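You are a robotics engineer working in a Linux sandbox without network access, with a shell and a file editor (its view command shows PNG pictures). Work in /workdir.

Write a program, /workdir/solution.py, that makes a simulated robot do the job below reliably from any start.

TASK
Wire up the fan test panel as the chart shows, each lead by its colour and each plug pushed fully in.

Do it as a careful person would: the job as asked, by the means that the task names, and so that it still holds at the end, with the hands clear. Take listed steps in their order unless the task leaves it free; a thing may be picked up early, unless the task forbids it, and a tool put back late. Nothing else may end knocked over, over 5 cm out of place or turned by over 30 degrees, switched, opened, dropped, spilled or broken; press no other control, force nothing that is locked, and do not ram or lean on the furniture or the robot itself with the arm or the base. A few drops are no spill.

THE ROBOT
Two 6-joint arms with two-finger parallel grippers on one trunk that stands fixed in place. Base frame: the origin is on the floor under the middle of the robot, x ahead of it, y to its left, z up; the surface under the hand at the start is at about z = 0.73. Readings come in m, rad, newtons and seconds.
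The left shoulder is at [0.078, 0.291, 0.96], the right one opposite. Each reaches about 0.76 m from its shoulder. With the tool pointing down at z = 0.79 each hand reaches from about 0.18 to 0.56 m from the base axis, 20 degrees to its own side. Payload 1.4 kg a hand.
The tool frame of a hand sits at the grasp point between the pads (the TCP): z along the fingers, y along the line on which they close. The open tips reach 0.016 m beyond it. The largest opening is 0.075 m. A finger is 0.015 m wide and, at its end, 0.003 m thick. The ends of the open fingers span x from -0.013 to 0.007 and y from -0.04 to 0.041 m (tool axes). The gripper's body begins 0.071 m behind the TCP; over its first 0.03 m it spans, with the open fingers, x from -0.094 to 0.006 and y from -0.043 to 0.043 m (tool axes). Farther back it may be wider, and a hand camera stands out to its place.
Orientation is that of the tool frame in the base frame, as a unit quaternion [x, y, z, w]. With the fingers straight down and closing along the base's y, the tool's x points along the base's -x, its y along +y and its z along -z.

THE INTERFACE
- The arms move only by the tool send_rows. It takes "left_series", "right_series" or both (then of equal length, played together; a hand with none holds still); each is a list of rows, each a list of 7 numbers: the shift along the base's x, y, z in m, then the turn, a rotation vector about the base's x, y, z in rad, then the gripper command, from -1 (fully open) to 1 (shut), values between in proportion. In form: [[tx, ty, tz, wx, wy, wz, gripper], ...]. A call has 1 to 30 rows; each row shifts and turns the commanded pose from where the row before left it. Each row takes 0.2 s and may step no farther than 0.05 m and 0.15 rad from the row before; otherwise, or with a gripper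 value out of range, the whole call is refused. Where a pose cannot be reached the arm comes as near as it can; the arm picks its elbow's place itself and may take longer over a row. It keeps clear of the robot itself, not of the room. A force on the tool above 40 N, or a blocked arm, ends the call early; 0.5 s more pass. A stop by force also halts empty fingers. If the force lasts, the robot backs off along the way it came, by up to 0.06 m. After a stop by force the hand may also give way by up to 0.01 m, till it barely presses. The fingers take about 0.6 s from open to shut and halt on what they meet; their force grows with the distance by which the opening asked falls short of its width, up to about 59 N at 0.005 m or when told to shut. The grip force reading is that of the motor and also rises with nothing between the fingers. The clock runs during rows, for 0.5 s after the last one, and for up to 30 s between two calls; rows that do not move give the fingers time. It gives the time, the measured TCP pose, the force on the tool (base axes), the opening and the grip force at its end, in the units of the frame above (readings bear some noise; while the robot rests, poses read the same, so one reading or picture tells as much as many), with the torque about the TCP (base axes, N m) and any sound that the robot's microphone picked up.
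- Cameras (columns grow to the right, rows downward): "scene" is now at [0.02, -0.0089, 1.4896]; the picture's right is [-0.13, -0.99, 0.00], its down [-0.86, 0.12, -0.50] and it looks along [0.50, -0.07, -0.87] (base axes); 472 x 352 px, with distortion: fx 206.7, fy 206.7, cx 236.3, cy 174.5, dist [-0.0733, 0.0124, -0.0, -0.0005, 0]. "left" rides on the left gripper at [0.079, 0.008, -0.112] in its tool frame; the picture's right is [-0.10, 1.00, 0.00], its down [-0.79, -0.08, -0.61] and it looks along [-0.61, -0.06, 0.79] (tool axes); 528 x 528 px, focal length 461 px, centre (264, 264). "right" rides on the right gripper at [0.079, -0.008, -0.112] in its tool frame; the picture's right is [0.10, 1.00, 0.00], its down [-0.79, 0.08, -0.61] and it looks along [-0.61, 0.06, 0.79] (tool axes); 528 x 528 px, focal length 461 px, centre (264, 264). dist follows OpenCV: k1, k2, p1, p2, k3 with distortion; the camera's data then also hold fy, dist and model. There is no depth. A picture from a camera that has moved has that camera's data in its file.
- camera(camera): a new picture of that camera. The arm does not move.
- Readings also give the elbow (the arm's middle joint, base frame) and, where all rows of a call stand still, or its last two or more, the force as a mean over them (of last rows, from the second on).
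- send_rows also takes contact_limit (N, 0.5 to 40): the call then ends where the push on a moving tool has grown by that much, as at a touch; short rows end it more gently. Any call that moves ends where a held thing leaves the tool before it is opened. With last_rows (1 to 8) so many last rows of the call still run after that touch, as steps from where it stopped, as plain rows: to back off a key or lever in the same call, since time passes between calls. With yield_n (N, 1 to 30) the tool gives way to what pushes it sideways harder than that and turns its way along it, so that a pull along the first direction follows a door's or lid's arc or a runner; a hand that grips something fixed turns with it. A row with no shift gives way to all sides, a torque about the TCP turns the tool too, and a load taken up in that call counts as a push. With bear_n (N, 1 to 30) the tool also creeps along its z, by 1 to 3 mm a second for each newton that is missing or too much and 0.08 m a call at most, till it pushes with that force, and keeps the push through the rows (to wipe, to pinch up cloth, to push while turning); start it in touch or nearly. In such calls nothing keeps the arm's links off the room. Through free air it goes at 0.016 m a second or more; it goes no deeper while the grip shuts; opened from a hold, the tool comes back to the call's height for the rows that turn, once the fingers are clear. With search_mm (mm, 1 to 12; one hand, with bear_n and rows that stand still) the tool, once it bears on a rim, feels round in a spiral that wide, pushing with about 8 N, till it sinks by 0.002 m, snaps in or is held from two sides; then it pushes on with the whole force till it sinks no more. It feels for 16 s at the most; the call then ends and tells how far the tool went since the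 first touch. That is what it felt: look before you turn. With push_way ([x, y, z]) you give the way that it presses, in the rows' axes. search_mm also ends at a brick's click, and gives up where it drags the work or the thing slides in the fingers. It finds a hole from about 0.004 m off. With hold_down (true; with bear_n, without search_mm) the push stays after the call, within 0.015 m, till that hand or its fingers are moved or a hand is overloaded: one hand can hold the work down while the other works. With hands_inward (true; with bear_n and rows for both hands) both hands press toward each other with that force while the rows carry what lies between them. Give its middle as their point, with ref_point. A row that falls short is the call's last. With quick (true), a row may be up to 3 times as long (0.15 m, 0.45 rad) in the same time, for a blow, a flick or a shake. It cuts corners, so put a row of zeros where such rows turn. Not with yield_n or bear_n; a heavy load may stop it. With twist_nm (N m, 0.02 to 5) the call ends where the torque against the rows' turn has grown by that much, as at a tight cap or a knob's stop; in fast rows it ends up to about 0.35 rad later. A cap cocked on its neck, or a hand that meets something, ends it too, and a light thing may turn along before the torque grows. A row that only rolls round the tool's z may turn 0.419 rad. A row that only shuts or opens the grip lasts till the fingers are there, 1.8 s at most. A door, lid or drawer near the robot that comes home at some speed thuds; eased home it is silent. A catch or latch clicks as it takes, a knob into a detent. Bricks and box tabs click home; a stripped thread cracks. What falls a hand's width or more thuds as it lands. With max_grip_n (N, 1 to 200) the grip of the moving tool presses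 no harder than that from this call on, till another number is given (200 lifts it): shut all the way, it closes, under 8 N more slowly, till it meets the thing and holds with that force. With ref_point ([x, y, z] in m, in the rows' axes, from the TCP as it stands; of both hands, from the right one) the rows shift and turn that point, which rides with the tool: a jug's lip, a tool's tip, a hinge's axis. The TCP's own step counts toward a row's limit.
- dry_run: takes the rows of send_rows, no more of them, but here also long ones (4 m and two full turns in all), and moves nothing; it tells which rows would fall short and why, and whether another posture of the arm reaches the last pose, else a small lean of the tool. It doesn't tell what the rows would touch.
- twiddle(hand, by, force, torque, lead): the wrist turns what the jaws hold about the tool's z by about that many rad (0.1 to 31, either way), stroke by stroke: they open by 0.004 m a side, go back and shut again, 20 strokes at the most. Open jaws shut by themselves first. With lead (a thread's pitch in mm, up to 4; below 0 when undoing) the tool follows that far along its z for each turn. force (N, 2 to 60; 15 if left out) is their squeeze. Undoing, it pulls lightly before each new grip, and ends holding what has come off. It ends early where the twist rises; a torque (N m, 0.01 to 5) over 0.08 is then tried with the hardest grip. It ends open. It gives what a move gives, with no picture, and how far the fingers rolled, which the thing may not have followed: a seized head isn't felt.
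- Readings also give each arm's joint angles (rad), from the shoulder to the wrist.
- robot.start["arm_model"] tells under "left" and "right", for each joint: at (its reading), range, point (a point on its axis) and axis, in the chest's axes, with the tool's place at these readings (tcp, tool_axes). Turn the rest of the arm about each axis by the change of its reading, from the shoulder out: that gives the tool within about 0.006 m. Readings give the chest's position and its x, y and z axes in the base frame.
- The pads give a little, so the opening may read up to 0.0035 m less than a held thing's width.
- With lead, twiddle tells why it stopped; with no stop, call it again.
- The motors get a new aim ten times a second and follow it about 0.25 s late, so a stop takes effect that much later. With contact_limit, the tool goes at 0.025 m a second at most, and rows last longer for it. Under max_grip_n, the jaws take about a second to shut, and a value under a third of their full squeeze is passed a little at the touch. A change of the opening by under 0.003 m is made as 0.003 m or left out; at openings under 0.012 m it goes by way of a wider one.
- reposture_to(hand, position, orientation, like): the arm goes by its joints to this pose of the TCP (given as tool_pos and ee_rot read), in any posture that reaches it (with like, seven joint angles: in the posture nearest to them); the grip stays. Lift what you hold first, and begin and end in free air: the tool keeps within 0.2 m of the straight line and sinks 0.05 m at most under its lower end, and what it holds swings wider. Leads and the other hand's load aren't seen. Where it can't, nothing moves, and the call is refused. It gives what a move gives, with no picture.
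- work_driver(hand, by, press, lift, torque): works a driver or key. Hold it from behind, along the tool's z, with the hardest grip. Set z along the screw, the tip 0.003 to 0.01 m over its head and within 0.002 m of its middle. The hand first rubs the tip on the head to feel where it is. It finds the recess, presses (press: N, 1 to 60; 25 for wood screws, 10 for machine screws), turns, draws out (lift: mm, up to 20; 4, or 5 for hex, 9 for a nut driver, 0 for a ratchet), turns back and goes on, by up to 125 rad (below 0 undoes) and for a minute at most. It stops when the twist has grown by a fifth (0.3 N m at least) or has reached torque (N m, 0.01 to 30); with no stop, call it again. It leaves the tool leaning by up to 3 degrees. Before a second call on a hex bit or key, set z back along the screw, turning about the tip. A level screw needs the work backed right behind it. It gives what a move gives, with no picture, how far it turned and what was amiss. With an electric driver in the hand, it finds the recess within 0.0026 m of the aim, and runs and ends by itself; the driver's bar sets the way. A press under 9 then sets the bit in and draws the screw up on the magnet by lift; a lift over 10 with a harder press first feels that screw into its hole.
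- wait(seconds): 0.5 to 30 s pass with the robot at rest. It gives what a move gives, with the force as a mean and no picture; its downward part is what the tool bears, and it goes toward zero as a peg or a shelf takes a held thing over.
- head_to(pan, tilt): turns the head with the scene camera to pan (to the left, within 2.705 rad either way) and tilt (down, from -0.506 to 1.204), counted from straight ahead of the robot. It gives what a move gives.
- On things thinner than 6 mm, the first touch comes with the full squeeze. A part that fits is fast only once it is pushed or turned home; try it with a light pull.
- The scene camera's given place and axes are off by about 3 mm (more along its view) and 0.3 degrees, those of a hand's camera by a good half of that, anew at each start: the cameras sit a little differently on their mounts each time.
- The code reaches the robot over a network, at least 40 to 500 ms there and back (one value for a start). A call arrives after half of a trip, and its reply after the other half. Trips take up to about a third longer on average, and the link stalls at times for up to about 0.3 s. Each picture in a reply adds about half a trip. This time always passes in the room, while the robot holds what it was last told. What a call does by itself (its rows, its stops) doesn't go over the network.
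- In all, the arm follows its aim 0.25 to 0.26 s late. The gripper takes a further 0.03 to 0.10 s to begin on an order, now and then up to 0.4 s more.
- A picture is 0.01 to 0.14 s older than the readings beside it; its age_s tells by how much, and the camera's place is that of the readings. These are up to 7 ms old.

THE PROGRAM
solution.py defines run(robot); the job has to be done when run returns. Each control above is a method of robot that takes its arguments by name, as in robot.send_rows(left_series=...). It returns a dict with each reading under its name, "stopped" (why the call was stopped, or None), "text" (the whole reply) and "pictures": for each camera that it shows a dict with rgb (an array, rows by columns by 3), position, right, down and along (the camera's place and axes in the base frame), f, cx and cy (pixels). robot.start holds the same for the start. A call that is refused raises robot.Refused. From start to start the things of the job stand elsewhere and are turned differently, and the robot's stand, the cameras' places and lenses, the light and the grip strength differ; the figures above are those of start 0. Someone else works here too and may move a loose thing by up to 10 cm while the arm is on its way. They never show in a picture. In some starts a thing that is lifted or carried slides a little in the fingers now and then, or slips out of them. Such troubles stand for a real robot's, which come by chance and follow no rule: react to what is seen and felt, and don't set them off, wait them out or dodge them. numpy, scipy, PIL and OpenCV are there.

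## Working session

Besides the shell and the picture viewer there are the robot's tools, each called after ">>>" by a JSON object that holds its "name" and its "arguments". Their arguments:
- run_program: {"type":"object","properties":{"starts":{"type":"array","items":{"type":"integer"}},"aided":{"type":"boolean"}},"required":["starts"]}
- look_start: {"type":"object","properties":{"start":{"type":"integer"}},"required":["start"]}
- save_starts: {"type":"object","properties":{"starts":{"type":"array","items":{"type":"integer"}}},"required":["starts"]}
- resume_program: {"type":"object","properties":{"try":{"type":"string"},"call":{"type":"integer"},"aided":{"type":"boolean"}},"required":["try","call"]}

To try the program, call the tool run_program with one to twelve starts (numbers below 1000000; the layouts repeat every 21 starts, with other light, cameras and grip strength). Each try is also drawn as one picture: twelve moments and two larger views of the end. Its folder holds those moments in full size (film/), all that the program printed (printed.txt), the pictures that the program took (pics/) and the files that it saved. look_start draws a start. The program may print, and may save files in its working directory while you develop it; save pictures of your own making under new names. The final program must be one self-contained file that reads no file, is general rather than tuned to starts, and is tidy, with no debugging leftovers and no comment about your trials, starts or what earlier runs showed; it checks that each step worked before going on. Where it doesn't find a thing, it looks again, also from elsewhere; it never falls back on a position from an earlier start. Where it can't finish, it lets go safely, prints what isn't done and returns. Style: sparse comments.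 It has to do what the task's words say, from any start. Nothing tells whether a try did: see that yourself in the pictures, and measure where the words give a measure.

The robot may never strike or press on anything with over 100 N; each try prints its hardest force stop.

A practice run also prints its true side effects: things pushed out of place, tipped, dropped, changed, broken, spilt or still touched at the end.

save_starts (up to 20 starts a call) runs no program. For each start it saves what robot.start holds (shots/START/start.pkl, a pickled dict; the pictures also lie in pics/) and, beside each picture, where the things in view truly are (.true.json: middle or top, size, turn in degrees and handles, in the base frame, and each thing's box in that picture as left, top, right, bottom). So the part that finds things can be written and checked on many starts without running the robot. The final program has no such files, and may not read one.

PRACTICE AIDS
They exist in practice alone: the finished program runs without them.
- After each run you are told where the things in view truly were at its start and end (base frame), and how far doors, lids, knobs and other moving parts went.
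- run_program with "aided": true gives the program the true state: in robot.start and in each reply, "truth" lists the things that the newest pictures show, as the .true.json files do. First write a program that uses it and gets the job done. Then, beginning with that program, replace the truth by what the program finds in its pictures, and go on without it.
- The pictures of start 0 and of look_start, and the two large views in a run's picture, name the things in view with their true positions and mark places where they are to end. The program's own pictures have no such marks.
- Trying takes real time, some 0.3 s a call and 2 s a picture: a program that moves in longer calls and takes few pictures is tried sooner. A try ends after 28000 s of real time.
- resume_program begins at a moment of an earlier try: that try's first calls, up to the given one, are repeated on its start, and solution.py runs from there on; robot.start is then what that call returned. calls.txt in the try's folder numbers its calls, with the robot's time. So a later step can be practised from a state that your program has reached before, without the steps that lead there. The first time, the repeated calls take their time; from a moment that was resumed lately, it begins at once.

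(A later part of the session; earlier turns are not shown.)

```bash
cd /workdir && cat src/c_plugs.py
```

```text
def ramp(value, low, high):
    return np.clip((value - low) / (high - low), 0, 1)


class Colours:
    """How much each pixel of a view looks like each lead colour (0 to 1), judged against the table."""

    def __init__(self, view):
        def shrink(image):
            return cv2.resize(image, (image.shape[1] // 4, image.shape[0] // 4), interpolation=cv2.INTER_AREA)

        table = shrink(view.free) > 0.99
        spots = view.on_table(np.stack(np.indices(table.shape)[::-1], -1) * 4 + 1.5)
        table &= ~view.blocked(spots, *PANEL[0] + [[-0.002], [0.002]]) & inside(spots, TABLE)
        rgb = view.rgb if view.dist is not None else cv2.GaussianBlur(view.rgb, (0, 0), 0.7)
        usual = np.median(shrink(rgb)[table] if table.sum() > 100 else rgb[view.free > 0], 0)
        a, b, light = np.moveaxis(log_colour(np.log((rgb + 8) / (usual + 8)).astype(np.float32)), -1, 0)
        chroma, hue = np.hypot(a, b), np.degrees(np.arctan2(b, a))
        self.of = {}
        for colour, own in HUES.items():
            width, full = (35, 0.55) if colour in ('green', 'blue') else (16, 0.8)
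            self.of[colour] = ramp(chroma, 0.12, full) * ramp(abs((hue - own + 180) % 360 - 180), width, width - 6)
        plain = ramp(chroma, 0.35, 0.2)
        self.bare = (chroma < 0.17) & (light < 0.3) & (light > -0.6)
        weight = (table & (shrink(self.bare.astype(np.float32)) > 0.9)).astype(np.float32)
        size = 2 if view.dist is not None else int(np.clip(3.0 / view.p[2], 8, 24))
        filled = gaussian_filter(shrink(light) * weight, size / 2) / (gaussian_filter(weight, size / 2) + 1e-4)
        ground = np.clip(np.where(weight > 0, shrink(light), filled) * 100 + 128, 0, 255).astype(np.uint8)
        ground = (cv2.resize(cv2.medianBlur(ground, 2 * size + 1), light.shape[::-1]).astype(np.float32) - 128) / 100
        self.of['black'] = plain * ramp(ground - light, 0.3, 0.6)
        self.deep = ramp(ground - light, 0.5, 0.8)
        self.of['white'] = plain * ramp(light - ground, 0.1, 0.3)

    def foreign(self, colour, among=COLOURS):
        return np.max([self.of[other] for other in among if other != colour], 0)


def colours(view):
    view.colours = view.colours or Colours(view)
    return view.colours


def edge_strength(view):
    """How sharp an edge each pixel lies on (0 to 1), for eight directions of its normal."""
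    if view.edges is None:
        gy, gx = np.gradient(cv2.GaussianBlur(np.log(view.rgb + 15), (0, 0), 1.3), axis=(0, 1))
        slopes = np.array([np.linalg.norm(gx * np.cos(a) + gy * np.sin(a), axis=2) for a in np.arange(8) * np.pi / 8])
        view.edges = np.tanh(np.maximum(slopes - np.roll(slopes, 4, 0), 0) / 0.08)
    return view.edges


class Plug:
    def __init__(self, colour, shoulder, way, score=0.0):
        self.colour, self.shoulder, self.way, self.score = colour, shoulder, way, score

    @property
    def yaw(self):
        return float(np.arctan2(self.way[1], self.way[0]))

    @property
    def middle(self):
        return self.shoulder - self.way * BARREL / 2

    @property
    def tip(self):
        return self.shoulder + self.way * PIN

    @property
    def axes(self):
        across = unit(np.cross(Z, self.way))
        return np.array([self.way, across, np.cross(self.way, across)])

    def points(self, local):
        return self.shoulder + local @ self.axes

    def out_of(self, p, R):
        return Plug(self.colour, p + R @ self.shoulder, R @ self.way, self.score)

    def into(self, p, R):
        return Plug(self.colour, (self.shoulder - p) @ R, self.way @ R, self.score)

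    def overlaps(self, other):
        a, b = (plug.points(np.outer(np.linspace(-BARREL, 0, 7), X))[:, :2] for plug in (self, other))
        return np.linalg.norm(a[:, None] - b, axis=2).min() < 0.0085

    def reversed(self):
        return Plug(self.colour, self.shoulder - self.way * BARREL, -self.way, self.score)


def plug_templates(step):
    """Kernels for the barrel, its flanks, its tail and the room ahead of it, at every 10 degrees."""
    reach = int(0.046 / step)
    dx, dy = np.mgrid[-reach:reach + 1, -reach:reach + 1] * step
    for yaw in np.radians(np.arange(-180, 180, 10)):
        s, t = dx * np.cos(yaw) + dy * np.sin(yaw), abs(dy * np.cos(yaw) - dx * np.sin(yaw))
        parts = [(abs(s) < 0.013) & (t < 0.0055), (abs(s) < 0.02) & (t > 0.0115) & (t < 0.017),
                 (s < -0.02) & (s > -0.042) & (t < 0.003), (s > 0.026) & (s < 0.042) & (t < 0.004)]
        yield yaw, [(part / part.sum()).astype(np.float32) for part in parts]


def mesh(xs, ys, zs):
    return np.stack(np.meshgrid(xs, ys, zs, indexing='ij'), -1)


def find_plugs(view, colour, boxes, around, reach, least=0.3):
    """Rough poses of the plugs of that colour that lie on the table, best first. The boxes hide what is behind them."""
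    step = 0.002
    spans = (np.arange(middle - half, middle + half, step) for middle, half in zip(around, np.add(reach, [0.04, 0.04])))
    grid = mesh(*spans, AXIS_Z)[:, :, 0]
    seen = view.warp(grid, view.free) * inside(grid, TABLE)
    for low, high in boxes:
        seen[view.blocked(grid, low, high)] = 0
    flat = view.warp(grid, colours(view).of[colour].astype(np.float32)) * seen
    best, way = np.zeros_like(flat), np.zeros_like(flat)
    for yaw, (barrel, flanks, tail, ahead) in plug_templates(step):
        score = cv2.filter2D(flat, -1, 0.85 * barrel - 0.7 * flanks + 0.25 * tail - 0.3 * ahead)
        way[score > best] = yaw
        best = np.maximum(best, score)
    bare = view.warp(grid, colours(view).bare.astype(np.float32))
    best *= ramp(gaussian_filter(bare * seen, 12) / (gaussian_filter(seen, 12) + 0.01), 0.25, 0.5)
    rows, columns = np.nonzero((best == maximum_filter(best, 7)) & (best > least))
    plugs = []
    for i, j in sorted(zip(rows, columns), key=lambda ij: -best[ij]):
        plug = Plug(colour, grid[i, j] + heading(way[i, j]) * BARREL / 2, heading(way[i, j]), float(best[i, j]))
        if all(norm(plug.middle - other.middle) > 0.012 for other in plugs):
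            plugs.append(plug)
    return plugs


def plug_outline(view, plug):
    """Points (along the plug, across it, up) on its outline in this view, with their normals in the picture."""
    angles = np.linspace(0, 2 * np.pi, 40, endpoint=False)

    def hull(rings):
        points = np.concatenate([np.c_[np.full(40, s), r * np.cos(angles), r * np.sin(angles)] for s, r in rings])
        uv = view.project(plug.points(points)).astype(np.float32)
        order = cv2.convexHull(uv, returnPoints=False)[:, 0]
        return points[order], uv[order]

    barrel = hull([(0, RADIUS - 0.001), (-0.001, RADIUS), (0.001 - BARREL, RADIUS), (-BARREL, RADIUS - 0.001)])
    relief = hull([(-BARREL, 0.0043), (-BARREL - RELIEF, 0.0027)])
    cord = hull([(-BARREL - RELIEF, 0.0024), (-BARREL - RELIEF - 0.02, 0.0045)])
    pin = hull([(0, 0.0022), (PIN, 0.0022)])
    points, normals = [], []
    for (corners, uv), others in ((barrel, (relief, cord, pin)), (relief, (barrel, cord))):
        corners, uv = np.r_[corners, corners[:1]], np.r_[uv, uv[:1]]
        length = np.r_[0, np.cumsum(np.linalg.norm(np.diff(uv, axis=0), axis=1))]
        for s in np.arange(0, length[-1], max(2.0, length[-1] / 70)):
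            k = np.searchsorted(length, s, 'right') - 1
            t = (s - length[k]) / (length[k + 1] - length[k])
            pixel = (uv[k] + t * (uv[k + 1] - uv[k])).tolist()
            if all(cv2.pointPolygonTest(other[1], pixel, True) < -1 for other in others):
                points.append(corners[k] + t * (corners[k + 1] - corners[k]))
                normal = unit(uv[k + 1] - uv[k])[::-1] * [1, -1]
                normals.append(normal * np.sign(normal @ (pixel - uv.mean(0))))
    return np.reshape(points, (-1, 3)), np.reshape(normals, (-1, 2))


def fit_plug(view, plug, spread, on_table=True):
    """Fits a plug's outline. Spread: the guess's deviations along, across, up, in yaw and in pitch.

    The score is the share of the outline in sight that was found. Black and white tell only on the table.
    """
    edges, own = edge_strength(view), colours(view).of[plug.colour]
    covered = np.maximum(colours(view).foreign(plug.colour, HUES), 1 - view.free)
    trust = 0.7 if plug.colour in HUES else 0.5 if on_table else 0.0

    def pose(x):
        way = unit(plug.way + x[3:] @ plug.axes[1:])
        return Plug(plug.colour, plug.middle + x[:3] @ plug.axes + way * BARREL / 2, way)

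    def merit(uv, normals):
        def look_up(image, offset=0, layer=()):
            u, v = np.moveaxis(np.clip(np.round(uv + offset * normals), 0, len(own) - 1).astype(int), -1, 0)
            return image[layer + (v, u)]

        sharp = look_up(edges, 0, (np.round(np.arctan2(normals[..., 1], normals[..., 0]) * 8 / np.pi).astype(int) % 8,))
        hidden = (look_up(covered, -3) > 0.4) | (uv.min(-1) < 2) | (uv.max(-1) > len(own) - 3)
        return np.where(hidden, 0.25, sharp * (1 - trust + trust * ramp(look_up(own, -3) - look_up(own, 3), 0, 0.6))), hidden

    points, normals = plug_outline(view, plug)
    if len(points) < 20:
        return None
    random, best = np.random.default_rng(0), np.zeros((1, 5))
    for count, scale in ((2000, 1.2), (60, 0.3), (40, 0.1)):
        xs = np.concatenate([best, *(best + scale * random.normal(size=(count, len(best), 5)) * spread)])
        lever = points + X * BARREL / 2
        local = points + xs[:, None, :3] + np.cross(np.c_[0 * xs[:, 0], -xs[:, 4], xs[:, 3]][:, None], lever)
        scores = merit(view.project(plug.points(local)), normals)[0].mean(1) - 0.015 * ((xs / spread) ** 2).sum(1)
        best = xs[np.argsort(-scores)[:15]]
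    # Neighbouring edge points err alike, the more so where a shadow passes for the plug.
    x, logs, weight = best[0], np.log(view.rgb + 15), 0.25 if plug.colour in HUES else 0.06
    for span in (3, 2):
        points, normals = plug_outline(view, pose(x))
        uv, offsets = view.project(pose(x).points(points)), np.arange(-span - 3, span + 3.1, 0.5)
        line, i = uv[:, None] + normals[:, None] * offsets[:, None], np.arange(len(uv))
        value, hidden = merit(line, normals[:, None])
        slope = np.linalg.norm(gaussian_filter1d(view.at(line, view.rgb if plug.colour in HUES else logs), 1.6, axis=1, order=1), axis=2)
        k = (value * np.sqrt(slope) * np.exp(-0.3 * (offsets / span) ** 2))[:, 6:-6].argmax(1) + 6
        in_sight = ~hidden[:, len(offsets) // 2]
        good = in_sight & (value[i, k] > 0.35)
        if good.sum() < 12:
            return None
        for _ in range(2):
            k = k + np.argmax([slope[i, k - 1], slope[i, k], slope[i, k + 1]], 0) - 1
        found, start = uv + normals * (offsets[0] + 0.5 * peak(slope, k))[:, None], x
        x, _, weights = robust_fit(lambda x: ((view.project(pose(x).points(points)) - found) * normals).sum(1)[good],
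                                   np.full(good.sum(), 0.6), np.diag(np.square(spread)) * weight, start=start)
    fitted = pose(x)
    good[good] = weights > 0.3
    fitted.score = good.sum() / max((0.7 if on_table else 0.4) * len(uv), in_sight.sum())
    front = (points[:, 0] > -0.0015) & (normals @ unit(view.project(fitted.tip) - view.project(fitted.middle)) > 0.5)
    if on_table and good[front].sum() < 2:
        fitted.score /= 2
    return fitted


def filled(view, plug):
    """Whether the barrel shows the plug's own colour wherever no cord lies over it."""
    sight = unit(plug.middle - view.p)
    across = unit(np.cross(sight, plug.way))
    body = plug.middle + mesh(np.linspace(-0.011, 0.011, 9), np.linspace(-0.0048, 0.0048, 5), 0)[..., :2] @ [plug.way, across]
    uv = view.project(body)
    own = (view.at(uv, colours(view).of[plug.colour] * view.free) > 0.4).mean()
    other = (view.at(uv, np.maximum(colours(view).foreign(plug.colour), 1 - view.free), 1) > 0.3).mean()
    return own > 0.4 and own + other > (0.7 if plug.colour == 'white' else 0.85)


def has_tail(view, plug):
    """How clearly a cord leaves the plug's rear."""
    own = np.maximum(colours(view).of[plug.colour], 0.4 * colours(view).foreign(plug.colour))
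    rays = mesh(np.linspace(-0.3, 0.3, 9), np.linspace(0.004, 0.032, 8), 0)[:, :, 0]
    local = np.stack([-BARREL - rays[..., 1], rays[..., 0] * rays[..., 1], -0.1 * rays[..., 1]], -1)
    uv = view.project(plug.points(local))
    return np.where(view.at(uv, view.free) > 0.99, view.at(uv, own), 0.4).mean(1).max()


def lying_plugs(view, colour, boxes, around, reach):
    """The plugs of that colour on the table near a place, surest first."""
    fits = [fit_plug(view, guess, [0.005, 0.002, 0.001, 0.15, 0.03])
            for rough in find_plugs(view, colour, boxes, around, reach)[:6] for guess in (rough, rough.reversed())]
    fits = [plug for plug in fits if plug and plug.score > 0.4 and filled(view, plug) and has_tail(view, plug) > 0.3]
    plugs = []
    for plug in sorted(fits, key=lambda plug: -plug.score - 0.6 * has_tail(view, plug)):
        if not any(plug.overlaps(other) for other in plugs):
            plugs.append(plug)
    return plugs


def clutter(view, without=None):
    """How surely each pixel shows some lead; a mere shadow counts for little."""
    maps = colours(view).of
    return np.max([own * colours(view).deep if colour == 'black' else own for colour, own in maps.items() if colour != without], 0)


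def is_covered(view, plug):
    """Whether a cord lies over the plug or where the fingers are to come down."""
    body = np.zeros(view.grey.shape, np.uint8)
    outline = view.project(plug.points(plug_outline(view, plug)[0])).astype(np.int32)
    cv2.fillConvexPoly(body, cv2.convexHull(outline), 1)
    margin = np.ones((2 * round(0.003 * view.f[0] / norm(plug.middle - view.p)) + 1,) * 2, np.uint8)
    # Along the outline, the plug's own shadow passes for a black cord.
    rim = cv2.dilate(body, margin) > cv2.erode(body, margin)
    lead = np.where(rim, colours(view).foreign(plug.colour, [*HUES, 'white']),
                    np.where(body, clutter(view, plug.colour), clutter(view)))
    uv = view.project(plug.points(mesh(np.arange(-0.036, -0.003, 0.001), np.arange(-0.015, 0.0151, 0.001), 0)))
    area = (view.at(uv, lead * view.free) > 0.5).sum()
    note('cover', plug.colour, area)
    return area > 40


def trace_cord(view, plug):
    """Points every 5 mm along the plug's cord, as far as it shows."""
    own = colours(view).of[plug.colour]
    hidden = np.maximum(colours(view).foreign(plug.colour), 1 - view.free)
    reward = gaussian_filter(np.maximum(own * view.free, 0.6 * hidden), 2.0) - 0.45
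    paths, yaws, scores = plug.points(-X * (BARREL + RELIEF))[None, None], np.array([plug.yaw + np.pi]), np.zeros(1)
    paths[..., 2] = 2 * CORD_R
    bends = np.linspace(-0.36, 0.36, 7)
    for _ in range(36):
        yaws = (yaws[:, None] + bends).ravel()
        paths = np.repeat(paths, len(bends), 0)
        ends = paths[:, -1] + 0.005 * np.c_[np.cos(yaws), np.sin(yaws), 0 * yaws]
        scores = (scores[:, None] - 2.5 * bends ** 2).ravel() + view.at(view.project(ends), reward)
        order = np.argsort(-scores)
        keep = order[np.sort(np.unique(np.round(np.c_[ends[order] / 0.0012, yaws[order] / 0.15]), axis=0, return_index=True)[1])[:80]]
        paths, yaws, scores = np.concatenate([paths, ends[:, None]], 1)[keep], yaws[keep], scores[keep]
    return paths[0, :1 + np.argmax(np.cumsum(view.at(view.project(paths[0]), reward, -0.1)))]


def free_stretches(view, plug):
    """Places where the plug's cord can be pinched, nearest first.

    Each is given as the length of lead from there to the shoulder and the plug as if that were straight.
    """
    path, lead = trace_cord(view, plug), np.maximum(clutter(view), 1 - view.free)
    flanks = np.r_[np.arange(-0.012, -0.0045, 0.001), np.arange(0.005, 0.0125, 0.001)]
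    for k in range(2, len(path) - 2):
        way, length = unit(path[k - 2] - path[k + 2]), BARREL + RELIEF + 0.005 * k
        straight = Plug(plug.colour, path[k] + way * length, way)
        along = np.linspace(-0.01, 0.01, 11) - length
        core, sides = (view.project(straight.points(mesh(along, across, 0))) for across in ([-0.001, 0, 0.001], flanks))
        if (view.at(core, colours(view).of[plug.colour]).max(1) > 0.4).all() and (view.at(sides, lead, 1) > 0.5).mean() < 0.05:
            yield length, straight
```

```bash
cd /workdir && cat src/d_arm.py
```

```text
DETOURS = (0, 0), (0.03, 0.02), (0.05, 0.05), (0, 0.08), (0.05, 0.12), (-0.04, 0.02), (-0.08, 0.02)


class Setback(Exception):
    """A step did not work; the hand lets go safely and the plug is tried anew."""


class Caught(Setback):
    """The carried lead hangs on something."""


def hand_points(p, R, width):
    """Points on the fingers, the gripper's body and its camera."""
    edge = np.linspace(FINGER, np.roll(FINGER, 1, 0), 4, endpoint=False).reshape(-1, 3) + Y * width / 2
    body = mesh((-0.094, -0.044, 0.006), (-0.043, 0, 0.043), (-0.071, -0.11)).reshape(-1, 3)
    camera = mesh((0.06, 0.1), (-0.03, 0.03), (-0.135, -0.1)).reshape(-1, 3)
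    return p + np.r_[edge, edge * [1, -1, 1], body, camera] @ R.T


def clearance(pose, width, boxes):
    points, boxes = hand_points(*pose, width)[:, None], np.array(boxes)
    outside = np.maximum(boxes[:, 0] - points, points - boxes[:, 1])
    return float((np.linalg.norm(np.maximum(outside, 0), axis=2) + np.minimum(outside.max(2), 0)).min())


def between(a, b, count):
    spin = rotvec(b[1] @ a[1].T)
    return [(a[0] + t * (b[0] - a[0]), turn(t * spin) @ a[1]) for t in np.linspace(0, 1, count + 1)[1:]]


class Arm:
    """One arm, steered by where its tool truly is in the panel's frame.

    aim is what the joints are told, q what they read, push the part of the aim that makes force.
    """

    def __init__(self, robot, side, chain, calibration):
        self.robot, self.side, self.chain, self.calibration = robot, side, chain, calibration
        self.sign = 1 if side == 'left' else -1
        self.mount = np.array(MOUNT[side][0]), turn(MOUNT[side][1])
        self.play, self.swing = 0.0, chain.at[0]
        self.read(robot.start)
        self.aim, self.push, self.grip = self.q, np.zeros(6), GAP
        self.held = self.grasped = None
        self.parked = False

    def read(self, reply):
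        q = np.array(reply[self.side + '_joint angles'])[JOINTS]
        tcp, _, jac, _ = self.chain.forward(q)
        error = np.array(reply[self.side + '_tool_pos']) - tcp
        self.q = q + jac[:3].T @ np.linalg.solve(jac[:3] @ jac[:3].T + 0.02 * np.eye(3), error)
        self.width = reply[self.side + '_gripper_width']
        self.force = np.array(reply[self.side + '_force'])
        self.play, self.swing = self.play_at(self.q), self.q[0]

    def play_at(self, q):
        return float(np.clip(self.play - (q[0] - self.swing) / PLAY, -1, 1))

    @property
    def lag(self):
        return self.aim - self.push - self.q

    def stiction(self, q):
        return np.maximum(STICTION, 0.0016 * abs(self.chain.load(q)))

    @property
    def slack(self):
        return np.array([self.play, np.clip(self.lag[1] / STICTION[1], -1, 1)])

    @property
    def pose(self):
        return self.calibration.pose(self.side, self.q, self.slack)

    def solve(self, p, R, margin=0.05):
        """Joint readings for a true pose; None if it is out of reach."""
        out = self.calibration.to_base(p, R)[0] - self.chain.points[0]
        seed = np.array([-np.arctan2(out[1], out[0]), 0.6, 1.3, 0.3, 1.57, 0.0])
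        q = self.calibration.joints(self.side, p, R, seed, np.zeros(2))
        if q is None or (q < self.chain.range[:, 0] + margin).any() or (q > self.chain.range[:, 1] - margin).any():
            return None
        tcp, tool = self.chain.forward(q)[:2]
        camera = tcp + tool @ CAMERA_BACK
        over_stand = camera[2] > 0.93 and norm((camera - self.chain.points[0])[:2]) > 0.125 + margin / 10
        return q if q[2] > 0.2 + 2 * margin and (over_stand or camera[0] > STAND_X + margin / 10) else None

    def lead(self, p, R, before):
        """Readings and the aim that bring the tool to rest at a pose, leading each joint by its stiction."""
        q = self.solve(p, R, margin=0.0)
        if q is not None:
            way = np.tanh((q - before) / 0.004)
            q = self.calibration.joints(self.side, p, R, q, np.array([self.play_at(q), way[1]]))
        if q is None:
            raise Setback('a pose is out of reach')
        return q, q + self.stiction(q) * way

    def rows_to(self, aim, grip=None, step=0.045):
        (p0, R0), (p1, R1) = self.chain.forward(self.aim)[:2], self.chain.forward(aim)[:2]
        shift, spin = p1 - p0, rotvec(R1 @ R0.T)
        count = int(np.ceil(max(1, norm(shift) / step, norm(spin) / 0.14)))
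        self.aim, self.grip, self.parked = aim, self.grip if grip is None else grip, False
        return [[*(shift / count).tolist(), *(spin / count).tolist(), 1 - 2 * self.grip / GAP] for _ in range(count)]

    def still(self, count):
        return [[0.0] * 6 + [1 - 2 * self.grip / GAP] for _ in range(count)]

    def rows(self, *poses, grip=None, step=0.045):
        aims, q = [], self.q
        for pose in poses:
            self.play, self.swing = self.play_at(q), q[0]
            q, aim = self.lead(*pose, q)
            aims.append(aim)
        self.push = np.zeros(6)
        return [row for aim in aims for row in self.rows_to(aim, grip, step)]

    def resync(self):
        """After a stop or a shortfall the aim is unknown, so it is set to where the arm is."""
        self.aim, self.push = self.q, np.zeros(6)
        p, R = self.chain.forward(self.q)[:2]
        try:
            self.read(self.robot.reposture_to(hand=self.side, position=p.tolist(), like=np.insert(self.q, 2, 0).tolist(),
                                              orientation=Rotation.from_matrix(R).as_quat().tolist()))
        except self.robot.Refused:
            pass

    def take_in(self, reply):
        """Gives what went wrong in a call, if anything."""
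        self.read(reply)
        trouble = reply['stopped'] or ('the arm fell short' if 'out of reach' in reply['text'] else None)
        if trouble:
            note('TROUBLE', trouble, [line for line in reply['text'].split('\n') if 'out of reach' in line])
            self.resync()
        return trouble

    def send(self, rows):
        """Gives what went wrong, if anything, and what was heard."""
        heard = ''
        for k in range(0, len(rows), 30):
            reply = self.robot.send_rows(**{self.side + '_series': rows[k:k + 30]})
            heard += str(reply.get('heard', ''))
            trouble = self.take_in(reply)
            if trouble:
                break
        note('     ', self.side, 'at', self.pose[0] * 1000, 'lag', self.lag * 1000, 'F', self.force, 'w', self.width * 1000, heard)
        return trouble, heard

    def move(self, *poses, grip=None, step=0.045, settle=0):
        trouble, _ = self.send(self.rows(*poses, grip=grip, step=step) + self.still(settle))
        if trouble:
            raise Setback(trouble)

    def reach(self, *poses, step=0.045):
        """Like move, but makes up for what the soft joints leave over at the last pose."""
        self.move(*poses, step=step)
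        for _ in range(2):
            note('reached', (self.pose[0] - poses[-1][0]) * 1000)
            if norm(self.pose[0] - poses[-1][0]) > 0.003:
                self.move(poses[-1])

    def haul(self, *poses):
        """Like move, but in stages, and back to where it began if the lead in the hand comes taut."""
        way, done = [self.pose], 1
        for pose in poses:
            way += between(way[-1], pose, 1 + int(norm(pose[0] - way[-1][0]) / 0.1))
        for k in range(1, len(way)):
            if k == len(way) - 1 or norm(way[k + 1][0] - way[done - 1][0]) > 0.1:
                self.move(*way[done:k + 1], step=0.03)
                done = k + 1
                if abs(self.lag[3:5]).max() > 0.09:
                    self.move(*way[k - 1::-1], step=0.03)
                    raise Caught('the lead is caught')

    def reaches(self, *poses, margin=0.08):
        return all(self.solve(*pose, margin=margin) is not None for pose in poses)

    def set_grip(self, grip):
        self.grip = grip
        self.send(self.still(1))

    def ways(self, start, goal):
        """Ways to the goal: straight, by raised or drawn-back corners, and at last along the joints' own arcs."""
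        shoulder = self.calibration.to_panel(self.chain.points[0], np.eye(3))[0]
        for curved, inward, (back, up) in itertools.product((False, True), (0, 0.05), DETOURS):
            ends = [(p + [-back, inward * np.sign(shoulder[1] - p[1]), up], R) if up else (p, R) for p, R in (start, goal)]
            if not curved:
                yield ends * bool(up) + [goal]
            elif self.reaches(*ends, margin=0.0):
                arc = np.linspace(*(self.solve(*end, margin=0.0) for end in ends), 6)
                yield [self.calibration.pose(self.side, q, np.zeros(2)) for q in arc] + [goal]

    def route(self, goal, boxes, start=None):
        """Poses that lead to the goal and keep the hand off the boxes."""
        start, width = start or self.pose, max(self.width, self.grip)
        least = min(0.012, clearance(start, width, boxes), clearance(goal, width, boxes)) - 0.002
        for poses in self.ways(start, goal):
            path = [pose for a, b in zip([start] + poses, poses) for pose in between(a, b, 2 + int(norm(a[0] - b[0]) / 0.02))]
            if all(clearance(pose, width, boxes) > least for pose in path) and self.reaches(*poses, *path[2::3], margin=0.0):
                return poses
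        raise Setback('no free way for the hand')

    @property
    def tip(self):
        """Where the held plug's pin ends."""
        p, R = self.pose
        return p + R @ self.held.tip

    def tip_jacobian(self):
        _, R, jac, _ = self.chain.forward(self.q)
        return turn(-Z * self.calibration.x[3]) @ (jac[:3] + np.cross(jac[3:].T, R @ self.held.tip).T)

    def loaded(self, base, ahead, up=0.0):
        """Rows that make the pin bear with this force, by winding up the soft joints from the base."""
        self.push = np.array([ahead, 0, up]) @ self.tip_jacobian() / STIFFNESS
        return self.rows_to(base + self.push)

    def press(self, force):
        if self.send(self.loaded(self.aim - self.push, force) + self.still(1))[0]:
            raise Setback('stopped in front of the socket')

    def nudge(self, changes):
        """Turns single joints a little, allowing for their stiction."""
        aim, stiction = self.aim.copy(), self.stiction(self.q)
        for j, change in changes.items():
            way = np.sign(change)
            aim[j] = self.q[j] + self.push[j] + change + way * max(0.7 * stiction[j], way * self.lag[j])
        if self.send(self.rows_to(aim))[0]:
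            raise Setback('stopped in front of the socket')

    def steer(self, goal):
        """In free air, aims the pin so that a press, which bends the wrist, takes it to the goal."""
        joints, tolerance = [4, 1], np.array([0.0006, 0.002])
        for _ in range(4):
            jac, tip = self.tip_jacobian(), self.tip
            bend = jac[:, 3:5] @ jac[0, 3:5]
            slope = bend[1:] / bend[0]
            error = (goal - tip)[1:] + slope * tip[0]
            note('steer', (tip - goal) * 1000, 'error', error * 1000)
            if (abs(error) < tolerance).all():
                return
            changes = np.linalg.solve(jac[1:, joints] - np.outer(slope, jac[0, joints]), error)
            self.nudge({j: change for j, change, off in zip(joints, changes, abs(error) >= tolerance) if off})

    def slide(self, height):
        """Draws the touching pin up or down the face till it is at that height or sinks in."""
        start = self.tip
        way = np.sign(height - start[2])
        for _ in range(6):
            note('slide', self.tip[0] * 1000, (self.tip[2] - height) * 1000)
            if way * (height - self.tip[2]) < 0.001 or self.tip[0] > start[0] + 0.0015:
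                return
            self.nudge({1: way * 0.002 / self.tip_jacobian()[2, 1]})

    def shoot(self):
        picture = self.robot.camera(camera=self.side)['pictures'][self.side]
        read = View(picture)
        R = Rotation.from_matrix(read.R @ turn(MOUNT[self.side][1]).T).as_matrix()
        q = self.chain.inverse(read.p - R @ MOUNT[self.side][0], R, self.q)
        self.q = self.q if q is None else q
        return picture, self.width, self.q, self.slack

    def look(self, lettering, shot=None):
        """A view from the hand; the panel in it corrects the calibration."""
        picture, width, q, slack = shot or self.shoot()
        prior = self.calibration.expect(self.side, q, slack)
        p, R = self.calibration.pose(self.side, q, slack)
        view = View(picture, p + R @ self.mount[0], R @ self.mount[1])
        view.tool = p, R
        view.mask_fingers(width)
        result = register(view, prior, lettering)
        if result:
            self.calibration.update(*result)
        note(self.side, 'look', result and np.r_[result[0][:3] * 1000, np.degrees(result[0][3:])], 'at', view.tool[0] * 1000)
        return view
```

```bash
cd /workdir && sed -n 1,340p src/e_task.py
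```

```text
PITCH = np.radians(34)
OPENING = 0.026
CARRY_Z = 0.085
CORD_REACH = 0.3
NEAR_MARGIN = 0.03
TOUCH = 5.0
# How far the arm gives under a push without its readings showing it, in m for each newton.
FLEX = 0.00028
# A plug jams when its tail rides high, and the wrist gives that way under the push.
NOSE_UP = unit(X + 0.03 * Z)


class Hold:
    """A way for an arm to hold a lead: by the barrel, or by the cord at a length behind the shoulder."""

    def __init__(self, arm, pitch=PITCH, length=None, flip=0.0):
        self.arm, self.pitch, self.length, self.flip = arm, pitch, length, flip
        self.opening = 0.016 if length else OPENING

    def pose(self, plug, up=0.0, back=0.0):
        R = attitude(plug.yaw + self.flip, self.pitch)
        if self.length:
            p = plug.shoulder - heading(plug.yaw) * (self.length + back) - R @ (FINGER[4] + FINGER[5]) / 2
            return np.r_[p[:2], 0.0165 + up], R
        p = plug.shoulder - heading(plug.yaw) * (0.032 - 0.02 * (PITCH - self.pitch) + back)
        return np.r_[p[:2], 0.017 + 0.004 * (PITCH - self.pitch) + up], R

    @property
    def hanging(self):
        """How high the hand has to rise for the plug to come clear of the other leads."""
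        return self.length + PIN if self.length else CARRY_Z - 0.017

    def laying(self, plug):
        """Poses that lay the held plug down there; a hanging one touches first and is drawn back."""
        if self.length:
            return [self.pose(plug, self.hanging * t + 0.003, -0.01 - 0.6 * self.length * t) for t in (1, 0.5, 0)] + [self.pose(plug, 0.003)]
        return [self.pose(plug, up) for up in (self.hanging, 0.03, 0.001)]

    def fits(self, plug, boxes):
        return (clearance(self.pose(plug), self.opening, boxes) > 0.004
                and self.arm.reaches(self.pose(plug), self.pose(plug, self.hanging)))


def plug_pose(held, tip):
    """The tool's pose in which the held plug points at the panel with its pin ending there."""
    R = attitude(0, PITCH)
    R = turn(np.cross(R @ held.way, NOSE_UP)) @ R
    return tip - R @ held.tip, R


def plug_box(k):
    return socket(k) + np.array([[-BARREL - RELIEF, -0.008, -0.008], [0, 0.008, 0.008]])


def within(plug, zone):
    return plug.middle[0] > -0.25 and zone[0] < plug.middle[1] < zone[1]


class Bench:
    """What the robot knows of the panel and the leads, and how it looks for more."""

    def __init__(self, robot):
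        self.robot = robot
        chest = np.array(robot.start['chest position'])
        chains = {side: Chain(robot.start['arm_model'][side], chest) for side in ('left', 'right')}
        self.calibration = Calibration(chains)
        self.arms = [Arm(robot, side, chain, self.calibration) for side, chain in chains.items()]
        self.lettering = Lettering()
        self.chart = None
        self.taken, self.snapped, self.done = set(), set(), set()
        self.places, self.tried, self.laid, self.caught = {}, [], None, None

    @property
    def boxes(self):
        return PANEL + [WALL] + [plug_box(k) for k in self.taken]

    def sockets(self, colour):
        return [k for k, own in enumerate(self.chart) if own == colour]

    def free_sockets(self, colour):
        return [k for k in self.sockets(colour) if k not in self.taken]

    def together(self, rows, settle=0):
        count = max(map(len, rows)) + settle
        reply = self.robot.send_rows(**{arm.side + '_series': own + arm.still(count - len(own))
                                        for arm, own in zip(self.arms, rows)})
        for arm in self.arms:
            arm.take_in(reply)

    def rest_joints(self, arm):
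        return arm.chain.inverse(np.array([0.27, 0.47 * arm.sign, 1.02]), attitude(0, 0.25), arm.chain.at)

    def park(self, arm):
        if not arm.parked:
            goal = self.calibration.pose(arm.side, self.rest_joints(arm), np.zeros(2))
            arm.move(*arm.route(goal, self.boxes))
            arm.parked = True

    def use(self, arm):
        for other in self.arms:
            if other is not arm:
                self.park(other)

    def nearest_arms(self, place):
        side = self.calibration.to_base(place, np.eye(3))[0][1]
        return sorted(self.arms, key=lambda arm: -arm.sign * side)

    def head_view(self):
        view = View(self.robot.camera(camera='scene')['pictures']['scene'])
        view.p, view.R = self.calibration.to_panel(view.p, view.R)
        return view

    def find_panel(self):
        self.together([arm.rows_to(self.rest_joints(arm)) for arm in self.arms])
        for pan, tilt in ((0.0, 0.9), (0.2, 0.8), (-0.2, 0.8), (0.0, 0.7), (0.35, 0.9), (0.1, 1.0)):
            self.robot.head_to(pan=pan, tilt=tilt)
            view = View(self.robot.camera(camera='scene')['pictures']['scene'])
            score, origin, yaw = locate_panel(view)
            note('panel', score, origin * 1000, yaw)
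            self.calibration.x[:4] = *origin, yaw
            view.p, view.R = self.calibration.to_panel(view.p, view.R)
            self.chart = read_chart(view) if score > 0.1 else None
            if self.chart:
                return self.note_places(view)
        raise Setback('the panel or its chart was not found')

    def note_places(self, view):
        """Rough places of the loose plugs from a head picture; the table's rim and the robot's shadows count for less."""
        for arm in self.arms:
            hand = view.project(hand_points(*arm.pose, arm.width)).astype(np.int32)
            cv2.fillConvexPoly(view.free, cv2.convexHull(hand), 0)
        for colour in {self.chart[k] for k in range(len(NAMES)) if k not in self.taken}:
            plugs = find_plugs(view, colour, self.boxes, (-0.1, 0.03), (0.2, 0.54))
            for plug in plugs:
                plug.score *= ramp(abs(plug.middle[1]), 0.7, 0.4) * ramp(plug.middle[0], -0.4, -0.18)
            self.places[colour] = sorted(plugs, key=lambda plug: -plug.score)[:4]
            note(colour, *[np.r_[plug.middle[:2] * 1000, np.degrees(plug.yaw), plug.score] for plug in self.places[colour]])
        show(view, *[plug for plugs in self.places.values() for plug in plugs[:2]], tag='scene')

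    def calibrate(self):
        """Both hands look at the panel from a few sides."""
        shots = {arm: [] for arm in self.arms}
        middle = -self.calibration.x[1]
        for x, y, z, pitch, grip in ((-0.15, 0.25, 0.15, 30, GAP), (-0.15, 0.14, 0.17, 15, 0), (-0.11, 0.2, 0.09, 30, 0)):
            self.together([arm.rows((np.array([x, y * arm.sign + middle / 2, z]), attitude(0, np.radians(pitch))), grip=grip)
                           for arm in self.arms], settle=2)
            for arm, own in shots.items():
                own.append(arm.shoot())
                if len(own) == 2:
                    arm.mount = locate_fingers([shot[:2] for shot in own], arm.mount)
                for shot in [] if len(own) < 2 else own if len(own) == 2 else own[-1:]:
                    self.look(arm, shot)

    def look(self, arm, shot=None):
        view = arm.look(self.lettering, shot)
        if view.registered and len(view.empty) >= 3 and not self.taken and not arm.held:
            self.lettering.learn(view)
        show(view)
        return view

    def overview_pose(self, arm, place):
        out = self.calibration.to_base(place, np.eye(3))[0] - arm.chain.points[0]
        for share, pitch, back in itertools.product((0, 0.5, 1), (0, 10, 20), (0.06, 0.02, 0.1, -0.02)):
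            yaw = share * np.arctan2(out[1], out[0])
            p = place - heading(yaw) * (back + 0.003 * pitch)
            pose = np.array([min(p[0], -0.1), min(p[1], 0.55), 0.165]), attitude(yaw, np.radians(pitch))
            if arm.reaches(pose) and clearance(pose, GAP, self.boxes) > 0.015:
                return pose
        return None

    def overview(self, arms, place):
        """A view from above by the first of these arms that gets there."""
        for arm in arms:
            pose = self.overview_pose(arm, place)
            if pose:
                self.use(arm)
                arm.move(*arm.route(pose, self.boxes), grip=GAP, settle=1)
                return self.look(arm)
        return None

    def tries_at(self, plug):
        return sum(old.colour == plug.colour and norm(old.middle - plug.middle) < 0.015 for old in self.tried)

    def survey(self, colour, arms, place):
        """Looks from above for loose plugs of that colour. Gives the view and the plugs."""
        view = self.overview(arms, place)
        plugs = lying_plugs(view, colour, self.boxes, place, 0.17) if view else []
        note('found', colour, *[np.r_[plug.middle * 1000, np.degrees(plug.yaw), plug.score] for plug in plugs])
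        show(view, *plugs, tag='lying ' + colour) if view else None  # dev
        plugs = [plug for plug in plugs if plug.score > 0.7 * plugs[0].score][:len(self.free_sockets(colour))]
        others = [old for old in self.places[colour] if all(norm(old.middle - plug.middle) > 0.025 for plug in plugs)]
        for old in others:
            if len(plugs) == len(self.free_sockets(colour)):
                old.score = 0.0
            elif norm(old.middle - place) < 0.12:
                old.score *= 0.4
        self.places[colour] = plugs + [old for old in others if old.score > 0.12]
        return view, [plug for plug in plugs if self.tries_at(plug) < 4]

    def refresh(self):
        for arm in self.arms:
            self.park(arm)
        self.note_places(self.head_view())

    def search_places(self, colour):
        """Where to look for a lead's plugs: where they last were, where the head sees them, then everywhere."""
        for fresh in (False, True):
            if fresh:
                self.refresh()
            hints = list(self.places[colour])
            while hints:
                near = [plug for plug in hints if norm(plug.middle - hints[0].middle) < 0.12][:2]
                hints = [plug for plug in hints if plug not in near]
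                yield np.mean([plug.middle for plug in near], 0), near
        for y, x in itertools.product(np.arange(0.5, -0.51, -0.125), (-0.06, -0.22)):
            yield np.array([x, y, AXIS_Z]), []

    def socket_gaps(self, view, sockets):
        """For each of these sockets in full view, how far its plug stands off the face; infinite if it is empty."""
        gaps = {}
        for k in sockets if view.registered else []:
            if k in view.empty:
                gaps[k] = np.inf
            elif (view.at(view.project(socket(k) - np.outer([0, 0.02, 0.04], X)), view.free) > 0.99).all():
                fit = fit_plug(view, Plug(self.chart[k], socket(k) - 0.002 * X, X), [0.004, 0.0004, 0.0004, 0.02, 0.02], False)
                if fit and fit.score > 0.7:
                    gaps[k] = -fit.shoulder[0]
        note('gaps', {NAMES[k]: round(gap * 1000, 1) for k, gap in gaps.items()})
        return gaps


class Wiring(Bench):
    # Planning

    def zone(self, colour, other):
        """The strip that the other lead's plugs have to leave before this lead is wired over it.

        A plug left inside a wired loop links the two leads, and leads with far-apart sockets are too short for that.
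        """
        own = SOCKET_Y[self.sockets(colour)]
        margin = 0.06 if abs(own.mean() - SOCKET_Y[self.sockets(other)].mean()) > 0.3 else NEAR_MARGIN
        return own.min() - margin, own.max() + margin

    def order(self):
        """The leads in the order in which the fewest plugs have to be moved aside or come to lie under a cord."""
        zones = {pair: self.zone(*pair) for pair in itertools.permutations(COLOURS, 2)}
        ends = {colour: sorted(SOCKET_Y[self.sockets(colour)]) for colour in COLOURS}

        def cost(order):
            places, total = {colour: [plug.middle[1] for plug in self.places[colour][:2]] for colour in order}, 0.0
            for (n, colour), (m, other) in itertools.combinations(enumerate(order), 2):
                for i, y in enumerate(places[other]):
                    if zones[colour, other][0] < y < zones[colour, other][1]:
                        banned = [zones[before, other] for before in order[n:m]]
                        edges = [edge for low, high in banned for edge in (low - 0.03, high + 0.03)]
                        free = [edge for edge in edges if not any(low < edge < high for low, high in banned)]
                        new = places[other][i] = min(free, key=lambda edge: abs(edge - y))
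                        buried = sum(abs(new - own) < 0.07 for before in order[n:m] for own in places[before])
                        total += 1 + abs(new - y) / 0.3 + 0.5 * buried
                    elif ends[colour][0] - 0.03 < y < ends[colour][1] + 0.03:
                        total += 0.8
            return total + sum(abs(y - sum(ends[colour]) / 2) for colour in order for y in places[colour]) / 0.2

        return min(itertools.permutations(COLOURS), key=cost)

    def can_insert(self, arm, k):
        return arm.reaches(*((socket(k) + [x, 0, 0.01], attitude(0, PITCH)) for x in (-0.028, -0.072)), margin=0.12)

    def inserting_hold(self, plug, k):
        """A hold by which one arm can take the plug straight to the socket, if there is one."""
        for arm in sorted(self.nearest_arms((plug.middle + socket(k)) / 2), key=lambda arm: arm.parked):
            if self.can_insert(arm, k) and Hold(arm).fits(plug, self.boxes):
                return Hold(arm)
        return None

    def pairing(self, plugs, sockets):
        """Which plug goes first, and where. The ends stay uncrossed if the cord allows it."""
        plugs, sockets = sorted(plugs, key=lambda plug: -plug.middle[1]), sorted(sockets)
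        if len(plugs) == 2 and len(sockets) == 2:
            first = int(plugs[0].middle[1] + plugs[1].middle[1] > SOCKET_Y[sockets].sum())
            if norm(plugs[1 - first].shoulder - socket(sockets[first])) < CORD_REACH:
                return plugs[first], sockets[first]
        return min(itertools.product(plugs, sockets), key=lambda pair: norm(pair[0].shoulder - socket(pair[1])))

    def spot(self, colour):
        """A view with loose plugs of that colour in it, and those plugs."""
        for place, hints in self.search_places(colour):
            arms = self.nearest_arms(place)
            if hints:
                plug, k = self.pairing([Plug(colour, hint.shoulder, X) for hint in hints], self.free_sockets(colour))
                hold = self.inserting_hold(plug, k)
                arms.sort(key=lambda arm: not hold or arm is not hold.arm)
                place = place + Y * 0.03 * ((len(self.tried) + 1) % 3 - 1) * bool(self.tries_at(hints[0]))
            view, plugs = self.survey(colour, arms, place)
            if plugs:
                return view, plugs
        self.tried = []
        raise Setback(f'no loose {colour} plug was found')

    def spots(self, plug, hold, near):
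        """Places on the table, within the cord's reach of these sockets, where the hold can lay the plug."""
        way = heading(np.sign(plug.yaw) * 1.3 if hold.flip else 0.0)
        grid = mesh(np.arange(-0.17, -0.05, 0.02), np.arange(-0.44, 0.45, 0.02), AXIS_Z).reshape(-1, 3)
        spots = [Plug(plug.colour, p, way, 1.0) for p in grid if all(norm(p - socket(k)) < CORD_REACH + 0.04 for k in near)]
        return [spot for spot in spots if hold.arm.reaches(hold.laying(spot)[0], hold.laying(spot)[-1]) and hold.fits(spot, self.boxes)]

    def clearest(self, arm, spots, target):
        """Of the spots about the one nearest to the target, that with the least lying on it."""
        if not spots:
            raise Setback('no place to put the plug down')
        nearest = min(spots, key=lambda spot: norm(spot.shoulder - target))
        spots = [spot for spot in spots if abs(spot.shoulder[1] - nearest.shoulder[1]) < 0.14]
        view = self.overview([arm], np.mean([spot.middle for spot in spots], 0))
        if view is None:
            return nearest
        lead = np.where(view.free > 0, clutter(view), 0.2)

        def cost(spot):
            patch = view.project(spot.points(mesh(np.arange(-0.05, 0.02, 0.002), np.arange(-0.028, 0.029, 0.002), -0.003)))
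            return view.at(patch, lead, 0.2).mean() + 0.1 * norm(spot.shoulder - nearest.shoulder)

        best = min(spots, key=cost)
        show(view, best, tag='spot')
        return best

    def handy_spot(self, plug, hold, k):
        """A place to lay the plug from which it can be taken to socket k."""
        spots = self.spots(plug, hold, [m for m in self.sockets(plug.colour) if m in self.taken or m == k])
        handy = [spot for spot in spots if all(self.inserting_hold(Plug(plug.colour, spot.shoulder + [dx, dy, 0], heading(yaw)), k)
                                               for dx, dy, yaw in ((0.01, 0.02, -0.2), (-0.01, -0.02, 0.2)))]
        return self.clearest(hold.arm, handy or spots, (plug.shoulder + socket(k) - 0.1 * X) / 2)

    def spot_aside(self, plug, hold, zones):
        """A place to lay the plug outside the zones, or as near to that as the hold gets."""
        def free(y):
            return all(not low - 0.015 < y < high + 0.015 for low, high in zones)

        goal = min(filter(free, np.arange(-0.44, 0.45, 0.02)), key=lambda y: abs(y - plug.middle[1]), default=0.44)
        spots = self.spots(plug, hold, [])
        aside = [spot for spot in spots if free(spot.middle[1]) and abs(spot.middle[1] - goal) < 0.14]
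```

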